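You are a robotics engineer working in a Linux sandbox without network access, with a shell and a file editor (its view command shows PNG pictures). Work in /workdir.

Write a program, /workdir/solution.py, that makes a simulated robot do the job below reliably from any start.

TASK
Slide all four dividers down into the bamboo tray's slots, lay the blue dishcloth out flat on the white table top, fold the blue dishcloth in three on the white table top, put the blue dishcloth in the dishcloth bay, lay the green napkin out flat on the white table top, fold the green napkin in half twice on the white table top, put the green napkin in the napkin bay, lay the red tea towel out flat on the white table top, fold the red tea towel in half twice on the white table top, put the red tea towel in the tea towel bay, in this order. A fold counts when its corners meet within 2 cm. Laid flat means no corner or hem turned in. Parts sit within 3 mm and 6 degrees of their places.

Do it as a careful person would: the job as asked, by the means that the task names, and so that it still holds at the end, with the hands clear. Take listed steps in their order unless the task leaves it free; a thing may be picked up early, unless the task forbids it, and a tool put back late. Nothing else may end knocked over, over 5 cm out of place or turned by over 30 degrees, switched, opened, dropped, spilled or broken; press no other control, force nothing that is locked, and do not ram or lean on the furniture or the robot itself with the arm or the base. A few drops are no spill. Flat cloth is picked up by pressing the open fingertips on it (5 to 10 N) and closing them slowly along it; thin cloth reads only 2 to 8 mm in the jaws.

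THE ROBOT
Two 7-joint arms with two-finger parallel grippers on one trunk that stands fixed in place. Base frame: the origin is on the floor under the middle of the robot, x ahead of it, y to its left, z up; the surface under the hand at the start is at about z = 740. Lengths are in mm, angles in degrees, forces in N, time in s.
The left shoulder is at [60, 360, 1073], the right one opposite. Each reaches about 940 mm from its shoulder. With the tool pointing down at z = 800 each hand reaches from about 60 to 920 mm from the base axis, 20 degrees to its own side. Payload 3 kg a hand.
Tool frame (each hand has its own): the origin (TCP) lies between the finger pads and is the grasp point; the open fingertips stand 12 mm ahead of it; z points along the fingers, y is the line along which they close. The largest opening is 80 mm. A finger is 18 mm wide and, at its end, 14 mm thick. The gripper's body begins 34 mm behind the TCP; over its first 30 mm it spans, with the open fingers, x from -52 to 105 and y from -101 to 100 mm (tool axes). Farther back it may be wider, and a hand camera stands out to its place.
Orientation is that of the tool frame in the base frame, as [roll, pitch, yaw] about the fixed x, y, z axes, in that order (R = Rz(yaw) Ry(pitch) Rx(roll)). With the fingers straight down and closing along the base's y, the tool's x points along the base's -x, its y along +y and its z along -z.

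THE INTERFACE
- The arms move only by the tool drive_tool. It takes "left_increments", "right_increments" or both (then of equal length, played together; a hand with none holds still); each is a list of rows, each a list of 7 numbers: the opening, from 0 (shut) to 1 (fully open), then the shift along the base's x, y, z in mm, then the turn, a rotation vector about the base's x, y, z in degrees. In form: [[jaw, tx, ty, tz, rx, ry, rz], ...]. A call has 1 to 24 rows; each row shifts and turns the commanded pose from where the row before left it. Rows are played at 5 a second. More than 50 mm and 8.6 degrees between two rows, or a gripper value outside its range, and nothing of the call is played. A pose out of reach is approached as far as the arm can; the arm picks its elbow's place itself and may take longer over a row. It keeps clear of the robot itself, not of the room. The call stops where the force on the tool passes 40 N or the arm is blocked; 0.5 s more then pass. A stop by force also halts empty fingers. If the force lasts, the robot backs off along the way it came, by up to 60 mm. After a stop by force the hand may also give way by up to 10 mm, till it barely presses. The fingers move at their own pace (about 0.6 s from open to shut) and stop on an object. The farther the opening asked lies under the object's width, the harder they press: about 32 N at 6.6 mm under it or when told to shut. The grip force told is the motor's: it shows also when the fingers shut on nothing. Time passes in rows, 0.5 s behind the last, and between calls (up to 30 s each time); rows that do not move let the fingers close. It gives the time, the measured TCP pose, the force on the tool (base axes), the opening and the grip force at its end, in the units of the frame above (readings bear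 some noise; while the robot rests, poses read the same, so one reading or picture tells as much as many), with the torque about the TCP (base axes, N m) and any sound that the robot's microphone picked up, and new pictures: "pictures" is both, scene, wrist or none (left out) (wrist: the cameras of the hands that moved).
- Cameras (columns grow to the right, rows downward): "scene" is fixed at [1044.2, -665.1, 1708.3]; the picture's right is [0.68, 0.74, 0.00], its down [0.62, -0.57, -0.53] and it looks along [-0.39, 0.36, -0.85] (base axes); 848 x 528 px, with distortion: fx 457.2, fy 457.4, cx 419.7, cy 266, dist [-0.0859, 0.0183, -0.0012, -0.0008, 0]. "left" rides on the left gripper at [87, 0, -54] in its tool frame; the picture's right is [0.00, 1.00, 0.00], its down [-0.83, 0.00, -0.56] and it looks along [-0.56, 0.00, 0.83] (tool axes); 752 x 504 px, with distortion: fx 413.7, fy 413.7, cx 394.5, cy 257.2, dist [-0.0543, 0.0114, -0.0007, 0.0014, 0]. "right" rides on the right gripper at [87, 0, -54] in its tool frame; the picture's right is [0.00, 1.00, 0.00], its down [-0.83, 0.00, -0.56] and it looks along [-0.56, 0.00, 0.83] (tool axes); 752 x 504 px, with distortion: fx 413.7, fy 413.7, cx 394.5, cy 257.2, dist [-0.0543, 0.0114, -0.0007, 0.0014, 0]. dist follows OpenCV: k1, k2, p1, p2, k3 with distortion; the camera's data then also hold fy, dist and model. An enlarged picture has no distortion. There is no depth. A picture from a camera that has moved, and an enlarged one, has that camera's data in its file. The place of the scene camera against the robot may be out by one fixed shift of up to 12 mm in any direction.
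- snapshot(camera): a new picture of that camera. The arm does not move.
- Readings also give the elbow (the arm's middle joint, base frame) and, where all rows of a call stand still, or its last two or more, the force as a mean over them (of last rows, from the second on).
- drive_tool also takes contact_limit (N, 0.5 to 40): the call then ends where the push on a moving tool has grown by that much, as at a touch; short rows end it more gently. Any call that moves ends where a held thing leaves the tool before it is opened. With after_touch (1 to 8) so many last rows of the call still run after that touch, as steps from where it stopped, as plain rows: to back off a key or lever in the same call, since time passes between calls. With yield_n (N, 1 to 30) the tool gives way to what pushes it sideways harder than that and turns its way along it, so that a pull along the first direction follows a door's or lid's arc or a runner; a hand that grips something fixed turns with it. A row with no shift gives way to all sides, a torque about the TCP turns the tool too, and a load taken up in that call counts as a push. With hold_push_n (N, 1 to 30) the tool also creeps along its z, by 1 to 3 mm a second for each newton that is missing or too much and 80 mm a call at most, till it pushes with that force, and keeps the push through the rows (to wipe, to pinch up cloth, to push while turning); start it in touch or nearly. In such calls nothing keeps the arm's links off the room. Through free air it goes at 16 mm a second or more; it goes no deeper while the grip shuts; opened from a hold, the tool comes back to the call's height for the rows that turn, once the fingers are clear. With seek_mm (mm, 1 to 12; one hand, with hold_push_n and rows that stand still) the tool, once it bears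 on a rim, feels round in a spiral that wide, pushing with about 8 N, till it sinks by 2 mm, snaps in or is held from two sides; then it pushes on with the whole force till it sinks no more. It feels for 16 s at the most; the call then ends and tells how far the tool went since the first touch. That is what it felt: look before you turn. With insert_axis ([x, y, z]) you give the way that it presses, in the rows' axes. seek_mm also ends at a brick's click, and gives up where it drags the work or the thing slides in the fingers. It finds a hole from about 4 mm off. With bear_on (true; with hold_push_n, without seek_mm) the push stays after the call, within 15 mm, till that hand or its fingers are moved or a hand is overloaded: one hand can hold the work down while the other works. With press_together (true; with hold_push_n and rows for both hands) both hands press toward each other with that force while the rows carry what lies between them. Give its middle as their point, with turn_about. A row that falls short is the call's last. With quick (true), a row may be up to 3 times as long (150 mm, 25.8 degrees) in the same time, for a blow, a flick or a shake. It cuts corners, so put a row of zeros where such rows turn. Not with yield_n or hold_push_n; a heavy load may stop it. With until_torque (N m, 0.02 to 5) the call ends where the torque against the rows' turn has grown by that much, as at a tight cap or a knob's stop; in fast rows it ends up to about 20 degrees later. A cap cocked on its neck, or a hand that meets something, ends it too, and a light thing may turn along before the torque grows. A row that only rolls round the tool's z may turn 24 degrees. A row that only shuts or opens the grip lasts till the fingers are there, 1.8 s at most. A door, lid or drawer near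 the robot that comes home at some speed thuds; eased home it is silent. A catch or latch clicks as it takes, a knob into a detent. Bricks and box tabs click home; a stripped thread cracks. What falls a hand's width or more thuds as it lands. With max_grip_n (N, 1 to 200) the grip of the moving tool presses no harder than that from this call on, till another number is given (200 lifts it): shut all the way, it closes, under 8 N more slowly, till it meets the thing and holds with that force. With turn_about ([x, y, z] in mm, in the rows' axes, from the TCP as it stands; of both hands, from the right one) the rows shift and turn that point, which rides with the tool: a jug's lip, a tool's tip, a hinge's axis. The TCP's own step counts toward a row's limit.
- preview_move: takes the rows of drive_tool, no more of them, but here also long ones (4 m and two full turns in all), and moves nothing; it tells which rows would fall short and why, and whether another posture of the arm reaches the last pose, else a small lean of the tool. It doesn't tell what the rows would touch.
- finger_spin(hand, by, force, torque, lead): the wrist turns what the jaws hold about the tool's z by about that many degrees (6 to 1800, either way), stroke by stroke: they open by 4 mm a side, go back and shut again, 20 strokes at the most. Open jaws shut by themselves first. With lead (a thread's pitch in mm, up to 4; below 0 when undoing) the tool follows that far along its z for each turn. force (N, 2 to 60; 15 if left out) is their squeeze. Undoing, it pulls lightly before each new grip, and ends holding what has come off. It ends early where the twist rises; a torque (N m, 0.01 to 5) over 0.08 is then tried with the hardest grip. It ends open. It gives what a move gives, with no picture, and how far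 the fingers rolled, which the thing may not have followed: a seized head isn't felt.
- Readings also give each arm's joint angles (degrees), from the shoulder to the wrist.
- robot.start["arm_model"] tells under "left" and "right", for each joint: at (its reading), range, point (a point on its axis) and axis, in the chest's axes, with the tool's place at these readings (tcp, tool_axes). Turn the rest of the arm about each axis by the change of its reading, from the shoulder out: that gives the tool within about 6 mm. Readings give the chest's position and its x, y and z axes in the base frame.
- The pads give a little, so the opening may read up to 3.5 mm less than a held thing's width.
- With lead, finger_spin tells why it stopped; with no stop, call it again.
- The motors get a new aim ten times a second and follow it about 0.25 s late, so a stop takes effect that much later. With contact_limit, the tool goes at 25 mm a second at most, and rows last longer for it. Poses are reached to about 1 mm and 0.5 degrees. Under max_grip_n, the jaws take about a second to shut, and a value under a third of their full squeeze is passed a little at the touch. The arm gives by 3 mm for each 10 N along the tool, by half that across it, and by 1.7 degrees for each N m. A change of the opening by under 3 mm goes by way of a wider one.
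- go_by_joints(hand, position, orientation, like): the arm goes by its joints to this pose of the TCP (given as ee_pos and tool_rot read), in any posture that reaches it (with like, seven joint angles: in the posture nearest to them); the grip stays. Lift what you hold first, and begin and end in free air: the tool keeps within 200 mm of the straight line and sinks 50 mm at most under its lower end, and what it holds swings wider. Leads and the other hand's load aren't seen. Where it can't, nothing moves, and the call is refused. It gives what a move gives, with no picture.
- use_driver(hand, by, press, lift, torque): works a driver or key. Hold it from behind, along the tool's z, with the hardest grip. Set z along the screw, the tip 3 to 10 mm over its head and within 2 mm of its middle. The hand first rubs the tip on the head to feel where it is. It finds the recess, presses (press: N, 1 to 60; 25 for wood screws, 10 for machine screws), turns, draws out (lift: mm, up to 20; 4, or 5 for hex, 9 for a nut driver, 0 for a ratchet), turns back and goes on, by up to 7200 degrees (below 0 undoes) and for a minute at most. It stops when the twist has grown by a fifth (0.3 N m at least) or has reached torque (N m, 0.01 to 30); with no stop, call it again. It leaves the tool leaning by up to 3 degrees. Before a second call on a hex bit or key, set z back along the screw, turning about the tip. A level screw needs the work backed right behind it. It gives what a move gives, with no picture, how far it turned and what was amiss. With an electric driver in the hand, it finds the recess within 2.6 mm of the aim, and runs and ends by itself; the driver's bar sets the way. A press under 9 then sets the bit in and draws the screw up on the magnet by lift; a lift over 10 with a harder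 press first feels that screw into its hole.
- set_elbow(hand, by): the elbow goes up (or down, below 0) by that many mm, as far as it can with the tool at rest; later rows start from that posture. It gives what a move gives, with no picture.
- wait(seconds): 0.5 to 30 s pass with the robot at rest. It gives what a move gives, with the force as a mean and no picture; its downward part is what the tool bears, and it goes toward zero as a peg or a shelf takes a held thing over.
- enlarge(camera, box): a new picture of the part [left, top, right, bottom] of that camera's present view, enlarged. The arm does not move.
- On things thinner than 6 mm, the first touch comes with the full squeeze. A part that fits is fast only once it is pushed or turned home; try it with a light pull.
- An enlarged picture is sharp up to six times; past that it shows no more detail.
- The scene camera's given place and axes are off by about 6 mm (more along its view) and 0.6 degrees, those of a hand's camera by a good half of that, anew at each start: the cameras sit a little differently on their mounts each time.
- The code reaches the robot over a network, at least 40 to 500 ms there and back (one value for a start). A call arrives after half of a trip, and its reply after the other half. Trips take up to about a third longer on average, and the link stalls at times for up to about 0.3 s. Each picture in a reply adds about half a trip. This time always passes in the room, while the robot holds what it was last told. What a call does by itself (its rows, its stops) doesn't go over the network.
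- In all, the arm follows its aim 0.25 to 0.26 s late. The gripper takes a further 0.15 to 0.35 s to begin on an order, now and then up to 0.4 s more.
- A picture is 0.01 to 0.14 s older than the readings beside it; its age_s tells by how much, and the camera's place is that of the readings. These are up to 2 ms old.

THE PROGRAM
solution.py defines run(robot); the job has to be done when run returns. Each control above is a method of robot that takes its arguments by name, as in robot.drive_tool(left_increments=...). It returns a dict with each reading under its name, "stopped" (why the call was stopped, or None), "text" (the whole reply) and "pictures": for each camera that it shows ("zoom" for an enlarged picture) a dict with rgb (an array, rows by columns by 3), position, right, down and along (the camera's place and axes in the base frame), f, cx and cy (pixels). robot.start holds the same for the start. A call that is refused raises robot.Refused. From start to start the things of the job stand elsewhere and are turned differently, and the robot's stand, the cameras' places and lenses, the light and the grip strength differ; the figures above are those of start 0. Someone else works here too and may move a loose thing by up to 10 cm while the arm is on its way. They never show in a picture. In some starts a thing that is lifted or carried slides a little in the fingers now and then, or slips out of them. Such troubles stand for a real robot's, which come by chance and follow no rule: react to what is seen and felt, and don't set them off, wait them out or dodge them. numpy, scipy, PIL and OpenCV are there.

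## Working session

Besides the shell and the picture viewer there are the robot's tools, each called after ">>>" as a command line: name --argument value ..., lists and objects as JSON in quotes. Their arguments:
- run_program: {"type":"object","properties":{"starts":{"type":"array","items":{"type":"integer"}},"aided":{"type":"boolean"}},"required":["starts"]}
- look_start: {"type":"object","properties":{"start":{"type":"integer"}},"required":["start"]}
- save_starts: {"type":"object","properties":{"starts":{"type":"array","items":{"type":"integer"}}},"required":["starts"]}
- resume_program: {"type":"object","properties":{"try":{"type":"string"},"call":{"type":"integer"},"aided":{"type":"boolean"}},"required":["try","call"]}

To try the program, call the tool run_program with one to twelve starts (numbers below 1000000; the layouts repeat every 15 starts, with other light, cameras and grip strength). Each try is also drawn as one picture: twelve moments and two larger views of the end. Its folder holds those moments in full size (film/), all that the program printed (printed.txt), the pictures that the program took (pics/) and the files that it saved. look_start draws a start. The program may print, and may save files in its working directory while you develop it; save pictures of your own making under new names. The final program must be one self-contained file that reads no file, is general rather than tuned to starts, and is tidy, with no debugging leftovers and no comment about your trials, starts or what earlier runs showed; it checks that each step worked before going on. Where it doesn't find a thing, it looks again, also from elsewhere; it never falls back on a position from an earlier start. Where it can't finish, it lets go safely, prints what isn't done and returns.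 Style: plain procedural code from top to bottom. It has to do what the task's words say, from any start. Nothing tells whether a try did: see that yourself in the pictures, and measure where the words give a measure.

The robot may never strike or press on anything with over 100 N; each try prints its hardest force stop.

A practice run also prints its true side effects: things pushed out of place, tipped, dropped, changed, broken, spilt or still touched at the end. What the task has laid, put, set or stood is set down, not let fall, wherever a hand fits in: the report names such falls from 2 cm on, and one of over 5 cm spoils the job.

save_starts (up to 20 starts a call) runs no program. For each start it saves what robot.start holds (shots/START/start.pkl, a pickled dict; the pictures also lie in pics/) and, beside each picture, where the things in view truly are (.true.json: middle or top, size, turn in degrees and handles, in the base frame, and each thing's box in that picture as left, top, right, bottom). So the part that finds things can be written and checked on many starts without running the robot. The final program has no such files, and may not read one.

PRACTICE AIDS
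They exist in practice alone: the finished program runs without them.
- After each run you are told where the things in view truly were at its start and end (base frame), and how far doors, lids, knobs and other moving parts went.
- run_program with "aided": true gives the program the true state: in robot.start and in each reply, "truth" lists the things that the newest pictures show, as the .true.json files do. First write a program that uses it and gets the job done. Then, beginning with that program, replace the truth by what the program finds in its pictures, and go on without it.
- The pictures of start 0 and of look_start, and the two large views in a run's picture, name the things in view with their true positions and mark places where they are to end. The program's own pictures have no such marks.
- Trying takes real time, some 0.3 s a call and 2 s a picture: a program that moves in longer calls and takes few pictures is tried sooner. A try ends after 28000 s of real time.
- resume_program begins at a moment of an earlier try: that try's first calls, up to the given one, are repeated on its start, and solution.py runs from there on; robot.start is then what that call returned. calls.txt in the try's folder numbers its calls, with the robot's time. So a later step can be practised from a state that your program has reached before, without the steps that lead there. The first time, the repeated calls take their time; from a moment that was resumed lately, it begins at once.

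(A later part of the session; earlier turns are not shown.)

```bash
cd /workdir; cat src/g_flatten.py
```

```text
# ---------------------------------------------------------------- laying a cloth out flat

SPREAD_AXIS = {"left": 90, "right": 72}


def is_flat(name, outline):
    """Whether the outline is that of the whole cloth, with all four corners out, and the cloth lies well for folding."""
    short, long = CLOTHS[name]["sides"]
    corners = quadrangle_of(outline)
    misfit = min(np.abs(side_lengths(corners) - [a, b, a, b]).max() for a, b in ((short, long), (long, short)))
    sharp = [c["tip"] for c in corners_of(outline, np.zeros(len(outline), bool), CLOTHS[name]["leg"]) if c["rating"] > 0.6]
    out = [np.linalg.norm(outline - c, axis=1).min() < 8.5 or any(np.linalg.norm(tip - c) < 13 for tip in sharp) for c in corners]
    return (misfit < 14 and departure(outline, corners)[0] < 11 and all(out) and area_of(outline) > 0.955 * short * long
            and corners[:, 0].min() > state["edge"] and first_fold_grip(name, outline) is not None)


def has_dog_ear(name, outline):
    """Whether the cloth lies spread out with no more than the tip of a corner turned in."""
    return area_of(outline) > 0.97 * np.prod(CLOTHS[name]["sides"]) and 8.5 < departure(outline, quadrangle_of(outline))[1] < 19


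def rate(name, corners, shunned, on_top):
    """Give each corner its worth and the way to pinch it: on its top layer, or else astride all its layers.

    shunned lists the places at which pinches have missed."""
    for corner in corners:
        misses = sum(np.linalg.norm((corner["tip"] - p)[:2]) < 15 for p in shunned)
        single = on_top and corner["angle"] > 65
        corner["worth"] = (corner["rating"] + 0.05) * 0.35 ** misses
        corner["gap"] = CLOTHS[name]["gap"] if single else 60
        corner["depth"] = (corner["gap"] / 2 + 13 if single else 18) + np.clip((88 - corner["angle"]) / 5, 0, 8) + 5 * min(misses, 2)
    return corners


def corners_from(name, outline, cut, origin):
    """The outline's corners and its point farthest from the origin; each tells how far out it lies, from 0 to 1."""
    corners = corners_of(outline, cut, CLOTHS[name]["leg"])[:8]
    distances = np.linalg.norm((outline - origin)[:, :2], axis=1) * (outline[:, 0] > state["edge"] + 25)
    k = distances.argmax()
    if not cut[k]:
        around = outline.take(range(k - 35, k + 36), 0, mode="wrap").mean(0)
        corners.append({"tip": outline[k], "inward": bearing(around - outline[k]), "angle": 66, "rating": 0.08})
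    return [{**corner, "out": np.linalg.norm((corner["tip"] - origin)[:2]) / max(distances[k], 1)} for corner in corners]


def blunt_corners(outline):
    """The four corners of a cloth that lies nearly flat; the bluntest has the best rating."""
    corners = quadrangle_of(outline)
    tips = outline[np.linalg.norm(outline[:, None] - corners, axis=2).argmin(0)]
    bluntest = np.linalg.norm(tips - corners, axis=1).argmax()
    return [{"tip": tip, "inward": bearing(middle_of(outline) - tip), "angle": 88, "rating": 1.0 if k == bluntest else 0.5, "out": 1.0}
            for k, tip in enumerate(tips)]


def corner_pose(hand, corner, toward=None, lean=0):
    """The spot and orientation at which a hand pinches a corner, or None; toward is the yaw that leaves it untwisted."""
    spot = at(corner["tip"] + (corner["depth"] - lean / 3 * (corner["gap"] == 60)) * heading(corner["inward"]), TABLE)
    middle = bearing(spot - SHOULDER[hand]) - 45 * SIDE[hand]
    toward = middle if toward is None else toward
    wanted = toward + wrap(corner["inward"] - toward)
    yaw = np.clip(wanted, max(middle - 155, -40 * SIDE[hand] - 175), min(middle + 155, -40 * SIDE[hand] + 175))
    R = leaning(hand, spot, yaw, lean * (abs(wrap(yaw - toward)) < 80))
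    on_table = spot[0] - abs(heading(yaw)[1]) * (corner["gap"] / 2 + 7) > state["edge"] + 6 and not inside_tray(spot, 60)
    return (spot, R) if R is not None and on_table and abs(yaw - wanted) < 25 else None


def hands_fit(poses):
    """Whether both hands can stand at these spots without meeting."""
    if any(pose is None for pose in poses.values()):
        return False
    chord = at(sum(SIDE[hand] * (spot - 110 * R[:, 2]) for hand, (spot, R) in poses.items()), 0)
    facing = [-SIDE[hand] * unit(chord) @ R for hand, (_, R) in poses.items()]
    bulk = sum(max(55, 130 * abs(y) + 15 * abs(x), 115 * x + 30 * abs(y)) for x, y, _ in facing)
    arms = np.interp(bearing(chord), [0, 45, 90, 135, 180], [228, 111, 111, 168, 261])
    return 3 < bearing(chord) < 177 and np.linalg.norm(chord) > max(bulk, arms) + 18


def like_a_side(name, distance):
    """How well a distance between two corners fits a side of the cloth, from 0 to 1; the long side counts for more."""
    return max(weight * math.exp(-((distance - side + 8) / 28) ** 2) for side, weight in zip(CLOTHS[name]["sides"], (0.6, 1.0)))


def best_pair(name, corners):
    """The two corners that promise most when taken with both hands, as {hand: (corner, pose)}; empty if none do."""
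    best = (0.12, {})
    for (right, left), lean in itertools.product(itertools.permutations(corners, 2), (0, 9, 17)):
        distance, axis = np.linalg.norm(left["tip"] - right["tip"]), axis_from(right["tip"], left["tip"])
        merit = right["worth"] * left["worth"] * (0.2 + like_a_side(name, distance)) * (distance > 185) * (1 - lean / 100)
        if merit > best[0]:
            poses = {"left": corner_pose("left", left, axis - 180, lean), "right": corner_pose("right", right, axis, lean)}
            if hands_fit(poses):
                best = (merit, {"left": (left, poses["left"]), "right": (right, poses["right"])})
    return best[1]


def best_single(corners):
    """The corner that promises most for one hand, as {hand: (corner, pose)}; empty if none does."""
    for corner in sorted(corners, key=lambda c: -c["worth"] * (0.3 + c["out"])):
        for hand in sorted(HANDS, key=lambda h: np.linalg.norm(corner["tip"] - SHOULDER[h])):
            pose = corner_pose(hand, corner)
            if pose is not None and corner["worth"] > 0.04:
                return {hand: (corner, pose)}
    return {}


def best_partner(name, corners, holder, for_side):
    """The corner that the free hand had best take; for_side is the rating over which one at a side's distance beats the farthest."""
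    hand, held = OTHER[holder], at(position(holder), TABLE)

    def merit(corner):
        distance = np.linalg.norm(corner["tip"] - held) + 12
        return corner["worth"] * ((corner["rating"] > for_side) * like_a_side(name, distance) + 0.3 * corner["out"] ** 10) * (distance > 150)

    for corner, lean in itertools.product(sorted(corners, key=merit, reverse=True), (0, 9, 17)):
        ends = {hand: corner["tip"], holder: held}
        pose = corner_pose(hand, corner, axis_from(ends["right"], ends["left"]) - 90 - 90 * SIDE[hand], lean)
        if merit(corner) > 0.001 and hands_fit({hand: pose, holder: (held, orientation(holder))}):
            return {hand: (corner, pose)}
    return {}


def pinch_corners(chosen, shunned):
    """Pinch the chosen corners and try the hold. Gives the rating of what each hand holds; a missed place is shunned."""
    gaps = {hand: corner["gap"] for hand, (corner, _) in chosen.items()}
    pinch({hand: pose for hand, (_, pose) in chosen.items()}, gaps)
    arrived = {hand: np.linalg.norm(position(hand) - spot) < 35 for hand, (_, (spot, _)) in chosen.items()}
    rise(chosen, 30)
    note("held", {hand: (opening(hand), round(math.degrees(math.acos(min(-aim(hand)[1][2, 2], 1))))) for hand in chosen})
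    missed = [hand for hand in chosen if not has_cloth(hand)]
    for hand in missed:
        shunned += [chosen[hand][0]["tip"]] * (1 if arrived[hand] else 4)
    let_go(missed, max(gaps.values()))
    return {hand: corner["rating"] for hand, (corner, _) in chosen.items() if hand not in missed}


def take_up(name, outline, cut, shunned, layered, tries):
    """Take a lying cloth by two corners, by one, or anywhere; the choice varies from try to try.

    Gives for each hand that has hold how surely that is a true corner."""
    share = area_of(outline) / np.prod(CLOTHS[name]["sides"])
    doubled = layered and share < 0.65
    corners = blunt_corners(outline) if has_dog_ear(name, outline) else corners_from(name, outline, cut, middle_of(outline))
    rate(name, corners, shunned, doubled or (share > 0.9 and tries % 3 == 0 < tries))
    chosen = (not doubled and tries % 5 != 4 and best_pair(name, corners)) or best_single(corners)
    shot("take %s %.2f" % (tries, share), outline, corners, [c["tip"] for c, _ in chosen.values()])
    if chosen and not (doubled and tries % 2):
        return {hand: rating * (0.2 if doubled else 1) for hand, rating in pinch_corners(chosen, shunned).items()}
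    hand = take_heap(outline, outline[0] if doubled else middle_of(outline))
    return {hand: 0} if hand else {}


def lean_back(hand):
    """The waypoint at which a hand that holds the cloth leaves room for the other one."""
    p, R, _ = aim(hand)
    yaw = yaw_and_swing(hand, R)[0]
    return carry(hand, at(p, TABLE + 38 + 32 * inside_tray(p, 130)), tool(yaw, 20, yaw))


def corner_of_tail(name, outline, cut, holder, shunned, on_top):
    """The corner to take of a cloth that was drawn out by one hand, as best_partner gives it."""
    held, (short, long) = at(position(holder), TABLE), CLOTHS[name]["sides"]
    corners = rate(name, corners_from(name, outline, cut, held), shunned, on_top)
    by_corner = np.linalg.norm(outline - held, axis=1).max() > 0.8 * math.hypot(short, long)
    for corner in corners:
        if by_corner and CLOTHS[name]["beside"] and corner["out"] > 0.97:
            k = np.linalg.norm(outline - corner["tip"], axis=1).argmin() + CLOTHS[name]["beside"] * SIDE[holder]
            tip = outline[k % len(outline)]
            corner.update(tip=tip, inward=bearing(held - tip), gap=44, depth=24 + 5 * len(shunned), rating=0.01, beside=True)
    return best_partner(name, corners, holder, 0.72 if by_corner and short == long else 1)


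def corner_of_flap(name, view, outline, cut, holder, shunned):
    """The corner to take of a cloth that was spread out double: that of its upper flap, as far as the checks tell."""
    held, (short, long) = at(position(holder), TABLE), CLOTHS[name]["sides"]
    outward = SPREAD_AXIS[holder] + 90
    corners = [corner for aside in (-22, 22) for corner in corners_from(name, outline, cut, held - 3000 * heading(outward + aside))
               if (corner["tip"] - held) @ heading(outward) > 90]
    for corner in rate(name, corners, shunned, short == long):
        corner["out"] = 0.85
        if short < long:
            change = wrap(weave_of(view, outline, corner["tip"]) - weave_of(view, outline, middle_of(outline)), 90)
            corner["worth"] *= 0.02 + math.exp(-(change / 6) ** 2)
    return best_partner(name, corners, holder, -1)


def take_partner(name, holder, on_top, spread_out):
    """Take a second corner of the drawn-out or spread-out cloth with the free hand. Gives the corner, or None."""
    hand, shunned = OTHER[holder], []
    while len(shunned) < 4 and has_cloth(holder):
        view = look(hand, (590, position(holder)[1] + 270 * SIDE[hand]), 480, -180 * SIDE[hand], lean_back(holder))
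        outline, cut = outline_of(view, name)
        if outline is None:
            break
        if spread_out:
            chosen = corner_of_flap(name, view, outline, cut, holder, shunned)
        else:
            chosen = corner_of_tail(name, outline, cut, holder, shunned, on_top)
        shot("%s %s" % ("apex" if spread_out else "partner", "B" if chosen and "beside" in chosen[hand][0] else on_top), outline, corners_of(outline, cut, CLOTHS[name]["leg"]), [c["tip"] for c, _ in chosen.values()])
        if not chosen:
            break
        if pinch_corners(chosen, shunned):
            return chosen[hand][0]
    return None


def hang_and_draw(name, hand):
    """Let the cloth hang from one hand, and draw it out over the table so that its other corners show; the hand keeps hold."""
    length, tail = math.hypot(*CLOTHS[name]["sides"]) - 16, -102 * SIDE[hand]
    end, R = work_place(710, SIDE[hand] * (length - 170)), tool(tail)

    def place(back, height, **pace):
        return carry(hand, over(end + back * heading(tail), R, height), R, **pace)

    p, now, _ = aim(hand)
    go(both(carry(hand, at([max(p[0], state["edge"] + 70), p[1]], max(p[2], TABLE + 0.8 * length)), now), park(OTHER[hand])),
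       place(length + 50, length + 40, speed=220), way(hand, rows=4))
    if has_cloth(hand):
        go(place(50, 34), place(0, 18, speed=150))


def stretch(name):
    """Lift the cloth with both hands and pull it straight between them. Gives their distance then, or 0 if one lost hold."""
    short, long = CLOTHS[name]["sides"]
    right, left = aim("right")[0], aim("left")[0]
    span, top = max(np.linalg.norm((left - right)[:2]) - 6, 130), (work_place(700), long + 5, 90)
    rise(HANDS, 70)
    if both_hold():
        go(*swing(span, (at((left + right) / 2, TABLE), 130, axis_from(right, left)), top), hold(span, *top, rows=2))
    if both_hold():
        before = position("left") - position("right")
        more = max(math.hypot(short, long) - 10 - span, 10) / 2
        go(both(*[way(hand, aim(hand)[0] + SIDE[hand] * more * heading(90), speed=25) for hand in HANDS]), contact_limit=2.5)
        span += (position("left") - position("right") - before)[1] - 8
    note("stretched", round(np.linalg.norm((left - right)[:2])), round(span), [opening(h) for h in HANDS], (state["reply"]["stopped"] or "")[:70])
    watch("taut", 150)
    return span * both_hold()


def spread(name, span, holder):
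    """Draw the hanging cloth out toward the far side, so that its lower corners show; only one hand keeps hold."""
    height, axis = min(CLOTHS[name]["sides"][1], 290) - 20, SPREAD_AXIS[holder]
    go(hold(span, work_place(530), height + 20, axis, speed=200), hold(span, work_place(530), height, axis, rows=2),
       hold(span, work_place(715), 36, axis, speed=200), hold(span, work_place(765), 12, axis, speed=150))
    spread_out = both_hold()
    if spread_out:
        let_go([OTHER[holder]])
    return spread_out


def share_on_table(name, span, length):
    """How much of the table behind a hem that is held at the near edge the cloth covers; the arms may hide a part of it."""
    edge, y = state["edge"], work_place(0)[1]
    view = scene_view([work_place(x, side) for x, side in ((edge, -330), (1000, -330), (1000, 330), (edge, 330))])
    box = (edge + 20, edge + length, y - span / 2 - 50, y + span / 2 + 50)
    cloth = ndimage.binary_opening(table_map([view], box, TABLE + 3, 4, colour_test(name)) > 0.5)
    points = np.r_[plane_grid(box, TABLE, 4)[cloth], [position(hand) for hand in HANDS]]
    behind = plane_grid((edge + 55, edge + length - 80, y - span / 2 + 15, y + span / 2 - 15), TABLE, 4)
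    return covers(cv2.convexHull(np.float32(points[:, :2]))[:, 0], behind).mean()


def lay_by_hem(name, span, length):
    """Draw the hanging cloth down on the table, and let its held hem go past the near edge, where that falls open.

    Where too little of the cloth lies on the table to keep it there, it is lifted again. Gives whether it was laid."""
    start, end = work_place(880), work_place(state["edge"] - 20)
    shallow = min(150, (start - end)[0] + 12 - length)
    go(hold(span, work_place(700), length + 10, 90), hold(span, start, length - 5, 90, speed=150), hold(span, start, length - 5, 90, rows=3))
    if both_hold():
        go(hold(span, start - [shallow, 0, 0], length - 50, 90, speed=400), hold(span, end + [70, 0, 0], 32, 90, speed=300),
           hold(span, end, 8, 90, speed=150))
    covered = share_on_table(name, span, length)
    note("covered", covered, both_hold())
    watch("held", 110)
    if both_hold() and covered > 0.78:
        let_go(HANDS)
        return True
    if both_hold():
        go(hold(span, end, 60, 90), hold(span, work_place(640), length, 90))
    return False


def lay_by_a_side(name, trust, layered):
    """Pass the held cloth from corner to corner till two of one side are held, and lay it down by them.

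    Gives the length of the sides that then run away from the robot; None if it was set down anyhow."""
    short, long = CLOTHS[name]["sides"]
    weaker, spread_out, alone = min(trust, key=trust.get), False, 0
    for turns in range(8):
        held = [hand for hand in HANDS if has_cloth(hand)]
        if not held or alone > 1:
            break
        if len(held) == 1:
            if not spread_out:
                hang_and_draw(name, held[0])
            corner = take_partner(name, held[0], layered and turns % 2 == 1, spread_out)
            trust[OTHER[held[0]]] = 1
            weaker = OTHER[held[0]] if spread_out or "beside" in (corner or {}) else held[0]
            alone = 0 if corner else alone + (not spread_out)
        span, spread_out = stretch(name) if both_hold() and trust[weaker] else 0, False
        if span > long + 8:
            spread_out = spread(name, span, OTHER[weaker])
            continue
        length = long if span < short - 10 else short
        if 145 < span < long - 6 and lay_by_hem(name, span, length):
            return length
        layered = layered or 0 < span < long
        if both_hold():
            let_go([weaker])
    set_down_cloth()
    return None


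def lay_again(name, outline, length):
    """Lift a nearly flat cloth along its near hem, so that it hangs smooth, and lay it down anew. Gives whether it was laid."""
    right, left = (outline[(outline @ heading(angle)).argmin()] for angle in (45, -45))
    ahead = 60 * heading(axis_from(right, left) - 90)
    line = take_across(grip_across(np.array([right, right + ahead, left + ahead, left]), 1 / 2), CLOTHS[name]["gap"], 8)
    span = stretch(name) if line else 0
    if span and lay_by_hem(name, span, length):
        return True
    set_down_cloth()
    return False


def stroking(hand, start, end, yaw, lean):
    """The spot and orientation for a stroke of the shut fingers that keeps the gripper's body off the table, or None."""
    farthest = max(start, end, key=lambda p: np.linalg.norm(p - SHOULDER[hand]))
    body = np.array([(x, side * y, -34) for x, y in ((-32, 100), (32, 100), (105, 30)) for side in (-1, 1)])
    for angle in (yaw, -138 * SIDE[hand], -160 * SIDE[hand]):
        R = reaching(hand, over(farthest, DOWN), tool(angle, lean, angle))
        if (body @ R[2]).min() > -7 and reach_margin(hand, over(farthest, R), R) > 0:
            return start, R
    return None


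def draw_smooth(name, outline, length):
    """Press the shut fingers on the far corners and draw the cloth away by them, which rolls out what lies behind."""
    short = CLOTHS[name]["sides"][0]
    corners, (points, depths) = quadrangle_of(outline), inner_points(outline)
    near_hem = min(bay_place(name)[0], 590) - short / 6 if CLOTHS[name]["thirds"] else state["edge"] + (36 if length == short else 27)
    for farthest, lean in itertools.product((850, 835, 820, 805), (0, 10, 18)):
        poses, pulls = {}, {}
        for hand, corner in zip(HANDS, corners[[2, 1]]):
            spot = points[(np.linalg.norm(points - corner + [20, 14 * SIDE[hand], 0], axis=1) + 20 * np.maximum(12 - depths, 0)).argmin()]
            pull = min(np.clip(near_hem + length - corner[0], 20, 200), farthest - spot[0])
            pulls[hand] = np.array([pull, SIDE[hand] * (2 if pull > 30 else 8), 0])
            poses[hand] = stroking(hand, spot, spot + pulls[hand], (lean - 120) * SIDE[hand], lean)
        if hands_fit(poses):
            if press_on(poses, dict.fromkeys(HANDS, 4), 4):
                go(both(*[way(hand, aim(hand)[0] + pulls[hand], speed=60) for hand in HANDS]), hold_push_n=4)
            note("drawn", farthest, lean, pulls, state["reply"]["stopped"])
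            rise(HANDS)
            return


def lay_out_flat(name, near, layered):
    """Lay a cloth out and smooth it till it lies flat. Gives its outline, or None.

    layered tells that the cloth may lie doubled, corner on corner."""
    length, strokes, again, tries, shunned = None, 0, 0, 0, []
    for _ in range(60):
        outline, cut = find_cloth(name, near)
        if outline is None or is_flat(name, outline):
            return outline
        near, share = middle_of(outline), area_of(outline) / np.prod(CLOTHS[name]["sides"])
        overhangs = outline[:, 0].min() < state["edge"] + 4
        if length and share > 0.55 and strokes < 1 + overhangs * (1 + 2 * (share > 0.9)):
            shot("draw %.2f" % share, outline)
            draw_smooth(name, outline, length)
            near, strokes = near + [40, 0, 0], strokes + 1
        elif length and share > 0.8 and again < 2 and not overhangs and not has_dog_ear(name, outline):
            shot("again %.2f" % share, outline)
            length = length if lay_again(name, outline, length) else None
            near, strokes, again = work_place(620), 0, again + 1
        else:
            trust, length = take_up(name, outline, cut, shunned, layered, tries), None
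            if trust:
                length = lay_by_a_side(name, trust, layered)
                near, strokes, again, tries, shunned, layered = work_place(620), 0, 0, tries + 1, [], not length
    return None
```

```bash
cd /workdir; cat src/h_folding.py src/i_run.py
```

```text
# ---------------------------------------------------------------- folding a cloth and putting it in its bay

FARTHEST_BAY = 735.0
PUSH_GAP = 40.0


def bay_place(name, inward=TRAY_WIDTH / 2, z=TABLE):
    """A point on the middle line of the cloth's bay, this far in from the outside of the tray's left wall."""
    return placed(state["tray"], [BAYS[name][0] * state["way round"], TRAY_WIDTH / 2 - inward, z - TABLE])


def first_fold_grip(name, outline):
    """The poses for pinching a flat cloth to fold it along its long sides; None where it lies badly for that."""
    corners, (short, long) = quadrangle_of(outline), CLOTHS[name]["sides"]
    if CLOTHS[name]["thirds"]:
        return grip_across(corners, 2 / 3) if abs(axis_from(*corners[[0, 3]]) - 90) < 25 else None
    turned = [np.roll(corners, k, 0) for k in (0, 1, -1)]
    grips = [grip_across(c, 1 / 2 + 5 / short) for c in turned if side_lengths(c)[3] > long - 30]
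    return next((grip for grip in grips if grip), None)


def fold_in_three(name, outline, gap):
    """Carry the line two thirds of the way in over to the near hem, so that the cloth lies in three layers."""
    line = take_across(first_fold_grip(name, outline), gap, 8)
    if line:
        span, middle, axis = line
        third = CLOTHS[name]["sides"][0] / 3
        radius = third - gap / 2
        arc = ((15 - third, 18), (-0.4 * radius, 0.7 * radius), (0.3 * radius, 0.75 * radius), (0.75 * radius, 0.5 * radius), (radius - 3, 13))
        lay_crease(gap, axis + 90, *[hold(span, middle + (third + s) * heading(axis + 90), height, axis, speed=80) for s, height in arc])
    state["facing"] = 90
    return middle_of(outline)


def lay_crease(gap, outward, *ways):
    """Carry the pinched crease along the waypoints and undo the pinch; a cloth that doesn't get there is just set down."""
    if both_hold():
        go(*ways)
        note("down", [(opening(h), state["reply"][h + "_force"]) for h in HANDS], (state["reply"]["stopped"] or "")[:60])
        watch("down", 70)
    if both_hold() and all(np.linalg.norm(position(hand) - ways[-1][hand][0]) < 25 for hand in HANDS):
        release(HANDS, outward, gap)
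    else:
        set_down_cloth()


def fold_once(name, outline, gap):
    """Lift the cloth by its middle line till both halves hang, and draw them down on the table, crease first.

    The strip is laid aslant, so that both hands fit at its middle."""
    short, long = CLOTHS[name]["sides"]
    place, back = work_place(600 + long / 6, 10), heading(-45)
    line = take_across(first_fold_grip(name, outline), gap, 8)
    if line:
        span, middle, axis = line
        free, crease = (short - gap) / 2, place - (short / 4 - gap / 2) * back
        start = crease + (free + 45) * back
        go(*swing(span, (middle, free + 25, axis), (start, free + 25, 45), speed=130), hold(span, start, free + 15, 45, rows=4))
        path = ((free + 20, free - 10), (free / 2 + 32, free / 2 + 5), (40, 25), (0, 8))
        lay_crease(gap, 135, *[hold(span, crease + s * back, height, 45, speed=120) for s, height in path])
    return place


def take_ridge(outline, gap):
    """Take a strip across its middle, with both of its layers in both hands.

    The left hand pinches the crease and raises a ridge from there; the right one shuts on that ridge at the open side.
    Gives the span, the middle and the axis of the line between the hands, or None."""
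    corners = seen_along(quadrangle_of(outline), 45)
    right, left = at(corners[:2].mean(0), TABLE), at(corners[2:].mean(0), TABLE)
    axis = axis_from(right, left)
    crease, hem = left - 6 * heading(axis), left - state.get("apart", 104) * heading(axis)
    lean = state.get("pinch lean", 8)
    R = leaning("left", crease, axis - 180, lean)
    if R is None or not pinch({"left": (crease, R)}, {"left": gap}, 8):
        let_go(["left"], gap)
        return None
    astride = tool(axis, 22, axis)
    unwind("right")
    go(carry("right", over(hem - 60 * heading(axis), astride, 90), astride, jaw=80, speed=450),
       carry("right", over(hem, astride, 9), astride, speed=150))
    watch("ridge 0", 0)
    last, tilt = state.get("lift", 60), state.get("tilt", 30)
    for height in (last / 3, last * 2 / 3, last, last + 14, last + 28):
        R = tool(axis - 180, lean + tilt * min(height / last, 1), axis - 180)
        go(carry("left", over(crease, R, height), R, speed=80))
        watch("ridge %d" % height, 0)
        if height >= last:
            go(way("right", jaw=0, rows=6), way("right", rows=2))
            note("ridge", height, [opening(h) for h in HANDS], fingertips("left") - crease, fingertips("right") - hem, state["reply"]["stopped"])
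            watch("shut", 0)
            if both_hold():
                return np.linalg.norm(fingertips("left") - fingertips("right")) - 2, (crease + hem) / 2, axis
            go(way("right", jaw=80))
    set_down_cloth()
    return None


def fold_again(name, outline, gap):
    """Lift the strip by its middle, and draw both halves over the table's near edge, which lays them on one another."""
    edge, long = state["edge"], CLOTHS[name]["sides"][1]
    crease = work_place(np.clip(bay_place(name)[0], edge + long / 2 + 50, FARTHEST_BAY - 15))
    line = take_ridge(outline, gap)
    if line:
        span, middle, axis = line
        height, brink = (long - gap) / 2 + 25, work_place(edge - 115)
        go(*swing(span, (middle, height, axis), (work_place(580), height, 90), speed=130))
        watch("lifted", 80)
        lay_crease(gap, 0, hold(span, brink, height, 90, speed=200), hold(span, brink, 10, 90, speed=200), hold(span, brink, 10, 90, rows=2),
                   hold(span, work_place(edge - 35), 9, 90, speed=100), hold(span, work_place(edge + 25), 8, 90, speed=60),
                   hold(span, work_place(edge + 60), 10, 90, speed=130), hold(span, crease, 9, 90, speed=130))
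    state["facing"] = 180
    return crease - [long / 4, 0, 0]


def take_crease(edge, inward):
    """Pinch a folded cloth at the middle of its last crease: the inner finger rests on it, and the outer one pushes it up."""
    if press_on({"right": (edge + 12 * heading(inward), tool(inward - 90))}, {"right": PUSH_GAP}, 3):
        steps = ((0, PUSH_GAP - 5, 1), (14, 0, 7), (16, 0, 1), (16, 0, 2))
        go(*[way("right", aim("right")[0] + shift * heading(inward), jaw=jaw, rows=rows) for shift, jaw, rows in steps], hold_push_n=3)
    note("pushed", position("right")[2], opening("right"), state["reply"]["stopped"])
    return has_cloth("right")


def tow(name, inward, trail):
    """Tow the held cloth over the table and the tray's wall into its bay.

    The hand turns as the cloth trails behind it, and swings wide to bring the tail in line with the bay."""
    p, R, _ = aim("right")
    offset, tail = yaw_and_swing("right", R)[0] - inward, at(p, TABLE) + trail * heading(inward)
    end, across = TRAY_WIDTH / 2 + 0.45 * trail + 5, heading(state["tray"][3])
    depths, heights = (-100, -25, 30, 0.6 * end, end - 25, end), (p[2] - TABLE + 16, 90, 90, 63, 38, 24)
    ways, p = [way("right", p + 12 * UP, speed=60)], at(p, TABLE)
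    depth = TRAY_WIDTH / 2 - own_axes(state["tray"], p)[1]
    while depth < end - 1:
        wide = np.clip(0.6 * (bay_place(name) - tail) @ across, -45, 45) * np.clip(-depth / 120, 0, 1)
        p = p + min(23, end - depth) * unit(bay_place(name, depth + 60) + wide * across - p)
        depth, tail = TRAY_WIDTH / 2 - own_axes(state["tray"], p)[1], p + trail * unit(tail - p)
        ways.append(way("right", p + np.interp(depth, depths, heights) * UP, tool(bearing(tail - p) + offset), speed=120))
    go(*ways)
    state["facing"] = yaw_and_swing("right", orientation("right"))[0] - offset
    watch("towed", 70)


def put_in_bay(name, near):
    """Bring the bay within reach, and tow the folded cloth into it."""
    if locate_tray() is not None and bay_place(name)[0] > FARTHEST_BAY + 10:
        slide_tray(state["tray"] - [bay_place(name)[0] - FARTHEST_BAY, 0, 0, 0, 0, 0])
        locate_tray()
    outline, _ = find_cloth(name, near, 380)
    if outline is None:
        return
    corners = seen_along(quadrangle_of(outline), state["facing"])
    edge, tail = at(corners[[0, 3]].mean(0), TABLE), at(corners[[1, 2]].mean(0), TABLE)
    inward, length = bearing(tail - edge) % 360, np.linalg.norm(tail - edge)
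    if CLOTHS[name]["thirds"]:
        if pinch({"right": (edge + 20 * heading(inward), tool(inward))}, {"right": 80}, 9):
            tow(name, inward, length - 20)
        let_go(["right"], 50)
    else:
        if take_crease(edge, inward):
            tow(name, inward, length - 30)
        release(["right"], state["facing"] - 180, PUSH_GAP)


def fits_size(outline, width, length, slack):
    """Whether an outline is a rectangle of this size, closely enough for the corners of its layers to meet."""
    corners = quadrangle_of(outline)
    sides = side_lengths(corners)
    misfits = [sides - [a, b, a, b] for a, b in ((width, length), (length, width))]
    return any(-20 * slack < m.min() and m.max() < 14 * slack for m in misfits) and max(departure(outline, corners)) < 14 * slack


def stage_of(name, outline, slack):
    """How far a cloth has come, as far as its outline tells."""
    short, long = CLOTHS[name]["sides"]
    folded = (short / 3, long) if CLOTHS[name]["thirds"] else (short / 2, long / 2)
    if inside_tray(outline).any():
        in_bay = (np.abs((outline - bay_place(name)) @ axes_of(state["tray"]))[:, :2] < [BAYS[name][1] / 2 + 8, 156]).all()
        return "in its bay" if in_bay and fits_size(outline, *folded, slack + 0.4) else "crumpled"
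    if fits_size(outline, *folded, slack):
        return "folded"
    if fits_size(outline, short / 2, long, slack + 0.2):
        return "folded once"
    return "flat" if is_flat(name, outline) else "crumpled"


def put_away(name):
    """Lay a cloth flat, fold it and put it in its bay. A step that fails is repeated; a spoilt fold is begun anew."""
    stages = ["crumpled", "flat"] + ["folded once"] * (not CLOTHS[name]["thirds"]) + ["folded", "in its bay"]
    stage, near, repeats, setbacks = "crumpled", work_place(700, 250), 0, 0
    while stage != "in its bay" and setbacks < 6:
        if stage == "crumpled":
            outline = lay_out_flat(name, near, setbacks > 0)
        else:
            if stage == "folded":
                put_in_bay(name, near)
                near = bay_place(name)
            elif stage == "folded once":
                near = fold_again(name, outline, 50 + 7 * repeats)
            elif CLOTHS[name]["thirds"]:
                near = fold_in_three(name, outline, CLOTHS[name]["gap"] + 5 * repeats)
            else:
                near = fold_once(name, outline, CLOTHS[name]["gap"] + 5 * repeats)
            outline, _ = find_cloth(name, near, 400)
        if outline is None:
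            break
        shown, near = stage_of(name, outline, 1 + 0.12 * setbacks), middle_of(outline)
        shot("%s > %s" % (stage, shown), outline, marks=quadrangle_of(outline), fold=True)
        if shown == stages[stages.index(stage) + 1]:
            stage, repeats = shown, 0
        elif shown == stage and repeats < 2:
            repeats += 1
        else:
            stage, repeats, setbacks = "crumpled", 0, setbacks + 1
    return stage


# ---------------------------------------------------------------- the job

def do_job(undone):
    """Work through the job in its order, striking each step that is done from the list."""
    if not survey():
        return
    state["home"] = state["tray"].copy()
    filled = put_in_dividers()
    put_tray_back()
    if not filled:
        return
    undone.pop(0)
    calibrate_left_camera()
    names = list(CLOTHS)
    for k, name in enumerate(names):
        clear_work_area(names[k + 1:])
        if put_away(name) != "in its bay":
            break
        undone.pop(0)
    put_tray_back()


def run(robot):
    begin(robot)
    undone = ["slide the dividers into the tray's slots"] + [f"lay out and fold the {name} and put it in its bay" for name in CLOTHS]
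    try:
        do_job(undone)
    except robot.Refused as refusal:
        print("Stopped, since a move was refused:", refusal)
    set_down_cloth()
    go(both(*map(park, HANDS)))
    for step in undone:
        print("Not done:", step)
```

```bash
cd /workdir; cat dev.py exp12.py; cat tmp/seq.py tmp/apx.py; cat build.py
```

```text
"""Development helpers: loads the source parts into one namespace and logs the calls."""
import glob, time, json, os, pickle
import numpy as np, cv2
def load_src(ns, parts=None):
    for f in sorted(glob.glob('/workdir/src/*.py')):
        if parts is None or os.path.basename(f)[0] in parts:
            exec(compile(open(f).read(), f, 'exec'), ns)
class Logged:
    def __init__(s, robot):
        s.r = robot; s.start = robot.start; s.Refused = robot.Refused; s.t0 = time.time(); s.n = 0; s.now = 0; s.cap = 1e9
        s.log = open('calls.log', 'w'); s.truth = robot.start.get('truth')
    def __getattr__(s, name):
        def call(**kw):
            if s.now > s.cap: raise Cap()
            r = getattr(s.r, name)(**kw); s.n += 1; s.now = r.get('time') or s.now
            if r.get('truth'): s.truth = r['truth']
            opts = {k: v for k, v in kw.items() if 'increments' not in k}
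            hs = [h for h in ('left', 'right') if h + '_increments' in kw]
            nrows = len(kw[hs[0] + '_increments']) if hs else 0
            line = '%d real %.0f sim %s %s rows %d %s' % (s.n, time.time() - s.t0, r.get('time'), name, nrows, opts)
            for h in hs:
                line += ' | %s %s %s f %s w %s' % (h[0], r[h + '_ee_pos'], r[h + '_tool_rot'], r.get(h + '_mean force', r[h + '_force']), r[h + '_grip_width']) + ' j ' + str([round(a) for a in r[h + '_joint angles']])
            if hs:
                tail = r['text'].split('chest axes')[-1].split('\n', 1)
                if len(tail) > 1: line += ' || ' + tail[1].replace('\n', ' / ')[:170]
                odd = [l for l in r['text'].split('chest axes')[0].split('\n') if l and not l.startswith(('time', 'left_', 'right_', 'chest')) and 'joints allow' not in l]
                if odd: line += ' ## ' + ' / '.join(odd)[:250]
            s.log.write(line + '\n'); s.log.flush()
            return r
        return call
def things(truth, name): return [t for t in truth if t['name'] == name]
def load(f):
    c = json.load(open(f[:-4] + '.json'))
    c = {k: (np.array(v) if isinstance(v, list) else v) for k, v in c.items()}
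    c['rgb'] = cv2.imread(f)[..., ::-1].copy()
    return c
def top(ns, cam, box, z=742, step=1.0, grid=True):
    im = ns['sample'](cam['rgb'], ns['project'](cam, ns['plane_grid'](box, z, step)))[..., ::-1].copy()
    if grid:
        for x in range(int(np.ceil(box[0] / 50) * 50), int(box[1]), 50):
            r = int((x - box[0]) / step); cv2.putText(im, str(x), (0, r + 4), 0, 0.35, (0, 0, 255), 1)
            for y in range(int(np.ceil(box[2] / 50) * 50), int(box[3]), 50):
                c = int((y - box[2]) / step); cv2.drawMarker(im, (c, r), (0, 0, 0), cv2.MARKER_CROSS, 3)
        for y in range(int(np.ceil(box[2] / 50) * 50), int(box[3]), 50):
            cv2.putText(im, str(y), (int((y - box[2]) / step) - 10, 10), 0, 0.35, (0, 0, 255), 1)
    return im
def quiet(ns):
    """Send the program's prints to notes.txt."""
    import builtins
    f = open('notes.txt', 'w'); np.set_printoptions(precision=2, suppress=True, linewidth=200)
    def p(*a):
        r = ns['state'].get('robot'); builtins.print('[%s]' % getattr(r, 'n', ''), *a, file=f, flush=True)
    ns['print'] = p; cv2.setNumThreads(1)
def draw(ns, view, outline, corners=(), marks=(), text='', half=None):
    c = (outline.min(0) + outline.max(0)) / 2; h = half or max(np.ptp(outline, axis=0).max() / 2 + 25, 130)
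    box = (c[0] - h, c[0] + h, c[1] - h, c[1] + h); k = 2 * h / 460
    im = top(ns, view, box, 742, k)
    px = lambda p: (int((p[1] - box[2]) / k), int((p[0] - box[0]) / k))
    for p in outline[::3]: cv2.circle(im, px(p), 0, (0, 255, 255))
    for q in corners:
        if q['rating'] > 0.04:
            cv2.line(im, px(q['tip']), px(q['tip'] - 10 * ns['heading'](q['inward'])), (0, 0, 0), 1)
            cv2.putText(im, '%d/%d' % (q['rating'] * 100, q['angle']), px(q['tip'] - 14 * ns['heading'](q['inward']) - [0, 10, 0]), 0, 0.45, (160, 0, 160), 1)
    for p in marks: cv2.circle(im, px(p), 8, (0, 200, 255), 2)
    cv2.putText(im, text, (30, 30), 0, 0.55, (0, 0, 0), 2)
    return im[:460, :460]
class Cap(Exception): pass
def dump_dividers(ns):
    """Practice only: get the dividers out of the work area by the true state."""
    st, go, way, tool, at = ns['state'], ns['go'], ns['way'], ns['tool'], ns['at']
    y = st['tray'][1]
    for rep in range(3):
        ns['look']('right', (640, y + 330), 480, 90)
        ds = [d for d in things(st['robot'].truth, 'tray divider') if d['centre'][1] > y + 200 and d['centre'][2] > 700]
        if not ds: break
        for d in sorted(ds, key=lambda d: d['centre'][0]):
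            p = at(d['centre'], max(d['centre'][2] + 10, 754)); a = d['yaw'] % 180
            lean = next((l for l in range(0, 40, 2) if ns['reach_margin']('right', p, tool(a, l, a - 90)) > 0), 40)
            R = tool(a, lean, a - 90)
            go(way('right', p - 70 * R[:, 2], R, 44 if d['centre'][2] > 755 else 70, speed=600), way('right', p, speed=200), way('right', jaw=0))
            go(way('right', p + [-20, 0, 100], speed=300), way('right', [560 + 10 * ds.index(d), y - 200, 880], tool(0), speed=600), way('right', jaw=70))
def bin_cloth(ns, name, to=None):
    st, go, way, at = ns['state'], ns['go'], ns['way'], ns['at']
    t = things(st['robot'].start['truth'], name)[0]; p = at(t['centre'], 760)
    h = 'left' if to is not None else 'right'
    if h == 'right' and ns['reach_margin'](h, p, ns['DOWN']) < -30:
        bin_cloth(ns, name, np.array([620., 0, 0])); p = np.array([620., 0, 760])
    yaw = ns['tool'](-90 * ns['SIDE'][h])
    go(ns['both'](ns['carry'](h, p + [0, 0, 90], yaw, jaw=70, speed=500), ns['park'](ns['OTHER'][h])), ns['carry'](h, p + [0, 0, 6], yaw, speed=150), way(h, jaw=0))
    to = np.array([560 + 170 * (name[0] == 'g'), st['tray'][1] - 255, 0]) if to is None else to
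    go(ns['carry'](h, at(p, 990), yaw), ns['carry'](h, at(to, 990), yaw, speed=400), ns['carry'](h, at(to, 835), yaw), way(h, jaw=70), ns['carry'](h, at(to, 950), yaw, speed=400))
def sweep_dividers(ns):
    """Practice only: shove the dividers off the near edge, by the true state."""
    st, go, way, tool, at = ns['state'], ns['go'], ns['way'], ns['tool'], ns['at']
    y = st['tray'][1]
    ds = [d for d in things(st['robot'].start['truth'], 'tray divider')]
    for rep in range(3):
        if not ds: break
        d = max(ds, key=lambda d: d['centre'][0]); x = d['centre'][0] + abs(np.cos(np.radians(d['yaw']))) * 60 + 30
        yy = d['centre'][1] if rep else np.mean([e['centre'][1] for e in ds])
        R = ns['reaching']('right', np.array([x, yy, 775]), tool(0))
        go(way('right', [x, yy, 850], R, 80, speed=600), way('right', [x, yy, 772], speed=300), way('right', [min(x, 780), yy, 770], tool(0), speed=240), way('right', [435, yy, 770], speed=240), way('right', [435, yy, 900], speed=600))
        ns['look']('right', (640, y + 330), 480, 90)
        ds = [d for d in things(st['robot'].truth, 'tray divider') if d['centre'][1] > y + 190 and d['centre'][2] > 700]

def resumed(ns, robot, edge=460, y=-505):
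    robot = Logged(robot); ns['begin'](robot); st = ns['state']
    st.update(edge=edge, tray=np.array([752., y, 740, 0, 0, 0]), drop=5, n=0, k=0, bite=0, press=7, watch=lambda tag: None); st['way round'] = 1
    return robot
def zoom(ns, p, half=110):
    st = ns['state']; cam = st['scene']; c = ns['project'](cam, np.array(p, float))
    r = st['robot'].enlarge(camera='scene', box=[int(max(c[0] - half, 0)), int(max(c[1] - half * 0.62, 0)), int(min(c[0] + half, 848)), int(min(c[1] + half * 0.62, 528))])
    st['z'] = st.get('z', 0) + 1
    cv2.imwrite('z%02d.png' % st['z'], r['pictures']['zoom']['rgb'][..., ::-1])
def restore(ns, folder):
    """Practice only: the calibration that an earlier try printed."""
    import re
    st = ns['state']
    for line in open('/workdir/runs/%s/notes.txt' % folder):
        groups = [np.array(g.split(), float) for g in re.findall(r'\[([-0-9. e]+)\]', line)[1:]]
        if ' calibrated ' in line:
            st['tray'] = groups[0]; st['mount']['right'] = groups[1]; st['edge'] = float(line.split()[-1])
        elif re.match(r'\[\d+\] left \d+ \[', line): st['mount']['left'] = groups[0]

def hooks(ns, to_file=True):
    """note, shot and watch for the development lines of src/."""
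    import builtins
    st = ns['state']; f = open('notes.txt', 'w') if to_file else None
    np.set_printoptions(precision=1, suppress=True, linewidth=250, legacy='1.25'); cv2.setNumThreads(1)
    def tidy(a):
        if isinstance(a, (float, np.floating)): return round(float(a), 2)
        if isinstance(a, dict): return {k: tidy(v) for k, v in a.items()}
        if isinstance(a, (list, tuple)): return [tidy(v) for v in a]
        return a
    def note(*a):
        builtins.print('[%s %.0f]' % (getattr(st.get('robot'), 'n', ''), st['reply']['time']), *map(tidy, a), file=f, flush=True)
    plain = ns['view_of']
    def view_of(hand):
        st['view'] = plain(hand); return st['view']
    def shot(tag, outline, corners=(), marks=(), fold=False):
        if outline is None: return note('shot', tag, None)
        st['n'] = st.get('n', 0) + 1; q = ns['quadrangle_of'](outline)
        note('shot', st['n'], tag, 'area', round(ns['area_of'](outline)), 'at', q.mean(0)[:2], ns['side_lengths'](q), np.array(ns['departure'](outline, q)))
        if 'view' in st:
            cv2.imwrite('%s%02d.png' % ('f' if fold else 'r', st['n']), draw(ns, st['view'], outline, corners, marks, '%s %s' % (st.get('k', ''), tag), 110 if fold and np.ptp(outline, axis=0).max() < 205 else None))
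    def watch(tag, half):
        if tag not in st.get('watched', ()): return
        if 'scene' not in st: st['scene'] = st['robot'].snapshot(camera='scene')['pictures']['scene']
        hs = [h for h in ns['HANDS'] if ns['aim'](h)[2] < 5] or ns['HANDS']
        p = np.mean([ns['position'](h) for h in hs], 0); p[2] = (p[2] + 740) / 2
        zoom(ns, p, half); note('watch', tag, st['z'], [ns['opening'](h) for h in hs])
    def close_up(p, half, tag):
        hand = [h for h in ns['HANDS'] if h in st['reply'].get('pictures', {})]
        if 'view' not in st or not st.get('close ups'): return
        hand = min(ns['HANDS'], key=lambda h: np.linalg.norm(ns['position'](h) - st['view']['position']))
        c = ns['project'](st['view'], np.array(p, float)); c = np.clip(c, [half, half * 0.67], [752 - half, 504 - half * 0.67])
        r = st['robot'].enlarge(camera=hand, box=[int(c[0] - half), int(c[1] - half * 0.67), int(c[0] + half), int(c[1] + half * 0.67)])
        cv2.imwrite('c%02d%s.png' % (st['n'], tag), r['pictures']['zoom']['rgb'][..., ::-1])
    ns.update(close_up=close_up, flaw=lambda p: close_up(p, 70, 'w'))
    ns.update(note=note, print=note, view_of=view_of, shot=shot, watch=watch)

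def drop_cloth(ns, name):
    """Practice only: get a cloth out of the way, wherever it is."""
    st, go, way, at = ns['state'], ns['go'], ns['way'], ns['at']
    ns['set_down_cloth']()
    for _ in range(2):
        outline, _ = ns['see_cloth'](name, ns['work_place'](650), 520)
        if outline is None: return
        h = ns['take_heap'](outline, outline.mean(0))
        if h:
            p, R, _ = ns['aim'](h); to = np.array([330., 150 * ns['SIDE'][h], 0])
            go(ns['carry'](h, at(p, 960), R), ns['carry'](h, at(to, 960), R), way(h, at(to, 820)), way(h, jaw=70), way(h, at(to, 1000)))
            return
import sys, time, os, traceback
sys.path.insert(0, '/workdir')
import dev, rs
dev.load_src(globals()); dev.hooks(globals())
plain_shot, plain_watch = shot, watch
class Done(Exception): pass
def one_wrist(tag, hand='right'):
    state['w'] = state.get('w', 0) + 1
    im = state['robot'].snapshot(camera=hand)['pictures'][hand]['rgb'][60:, 110:660, ::-1].copy()
    cv2.putText(im, '%s %s %.1f %.1f' % (state['k'], tag, opening('left'), opening('right')), (5, 40), 0, 0.8, (0, 0, 255), 2)
    cv2.imwrite('w%02d.png' % state['w'], im)
def watch(tag, half):
    if tag.startswith('ridge') or tag in ('shut', 'peeled', 'lifted', 'hung'): one_wrist(tag)
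    plain_watch(tag, half)
def shot(tag, outline, corners=(), marks=(), fold=False):
    plain_shot(tag, outline, corners, marks, fold)
    if fold and outline is not None:
        if not tag.startswith('crumpled'):
            close_up(middle_of(outline), 0.62 * np.ptp(outline, axis=0).max() + 40, 't')
        if tag in ('folded once > crumpled', 'flat > crumpled', 'folded once > folded'): raise Done()
        state['robot'].cap = max(state['robot'].cap, min(state['robot'].now + 60, 680)) if not tag.endswith(('crumpled', 'bay', 'folded')) else state['robot'].cap
plain_fits = fits_size
def fits_size(outline, width, length, slack):
    return plain_fits(outline, width, length, 2.2 if length > 2 * width - 5 else slack)
def run(robot):
    robot = dev.Logged(robot); begin(robot)
    k = state['k'] = int(os.getcwd().split('start')[-1])
    names = list(CLOTHS); order = [names[1 + k % 2], names[2 - k % 2]]
    state['watched'] = (); state['close ups'] = True
    state['lift'], state['tilt'] = ((60, 30), (48, 24))[k // 2 % 2]
    try:
        survey(); state['home'] = state['tray'].copy()
        dev.dump_dividers(globals())
        calibrate_left_camera()
        dev.bin_cloth(globals(), names[0])
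        clear_work_area(names[1:])
        robot.cap = 560
        for j, name in enumerate(order):
            if robot.now > 450 and j: break
            note('CLOTH', name)
            try:
                note('RESULT', name, put_away(name))
            except Done:
                if robot.now < 430: dev.drop_cloth(globals(), name)
                else: break
    except dev.Cap:
        note('CAPPED')
    except Exception:
        note(traceback.format_exc())
import sys,re,glob
for run in sys.argv[1:]:
  for f in sorted(glob.glob('runs/%s_start*/notes.txt'%run)):
    out=[]
    for l in open(f):
        m=re.match(r'\[(\d+) (\d+)\] (.*)',l)
        if not m: continue
        t,s=int(m[2]),m[3]
        if s.startswith('CLOTH'): out.append('\n   %s@%d:'%(s.split()[1][0].upper(),t))
        elif s.startswith('shot'):
            w=s.split()
            if w[2]=='take': out.append('T'+w[4])
            elif w[2]=='partner': out.append('p'+w[3][0])
            elif w[2]=='apex': out.append('a')
            elif w[2]=='again': out.append('A'+w[3])
            elif w[2]=='draw': out.append('D'+w[3])
            elif '>' in w: out.append('<%s@%d>'%(' '.join(w[w.index('>')+1:w.index('area')]) if 'area' in w else 'None',t))
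        elif s.startswith('stretched'): out.append('s%s'%s.split()[2])
        elif s.startswith('covered'): out.append('c%s'%s.split()[1])
        elif s.startswith('drawn'): out.append('+')
    print(f.split('/')[1],' '.join(out))
import sys,glob,re,cv2,numpy as np
ims=[]
for d in sorted(glob.glob('runs/%s_start*'%sys.argv[1])):
    L=open(d+'/notes.txt').read().split('\n')
    if sys.argv[2] not in ' '.join(l for l in L if 'CLOTH' in l): continue
    for i,l in enumerate(L):
        m=re.search(r'shot (\d+) %s'%sys.argv[3],l)
        if m:
            txt=''
            for n in L[i+1:]:
                if ' shot ' in n: break
                if ' stretched ' in n: txt+=' s'+n.split('stretched')[1][4:20]
                if ' covered ' in n: txt+=' c'+n.split()[3]
            im=cv2.resize(cv2.imread(d+'/r%02d.png'%int(m.group(1))),(320,320),interpolation=cv2.INTER_AREA)
            cv2.putText(im,txt,(3,310),0,0.55,(255,0,0),2); ims.append(im)
ims=ims[:25]
while len(ims)%5: ims.append(ims[0]*0)
cv2.imwrite('tmp/m.png',np.vstack([np.hstack(ims[i:i+5]) for i in range(0,len(ims),5)]))
"""Builds the self-contained program from src/, without the development lines."""
import glob, re, sys, ast
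text = ''.join(open(f).read() for f in sorted(glob.glob('/workdir/src/*.py')))
text = ''.join(l for l in text.splitlines(True) if not re.match(r'\s*(note|shot|watch|flaw)\(', l))
tree = ast.parse(text)
names = [n.name for n in tree.body if isinstance(n, ast.FunctionDef)] + [t.id for n in tree.body if isinstance(n, ast.Assign) for t in ast.walk(n.targets[0]) if isinstance(t, ast.Name)]
print('unused:', [n for n in names if len(re.findall(r'\b%s\b' % n, text)) < 2], 'twice:', {n for n in names if names.count(n) > 1}, 'lines', text.count('\n'))
open(sys.argv[1] if len(sys.argv) > 1 else '/workdir/final.py', 'w').write(text)
```

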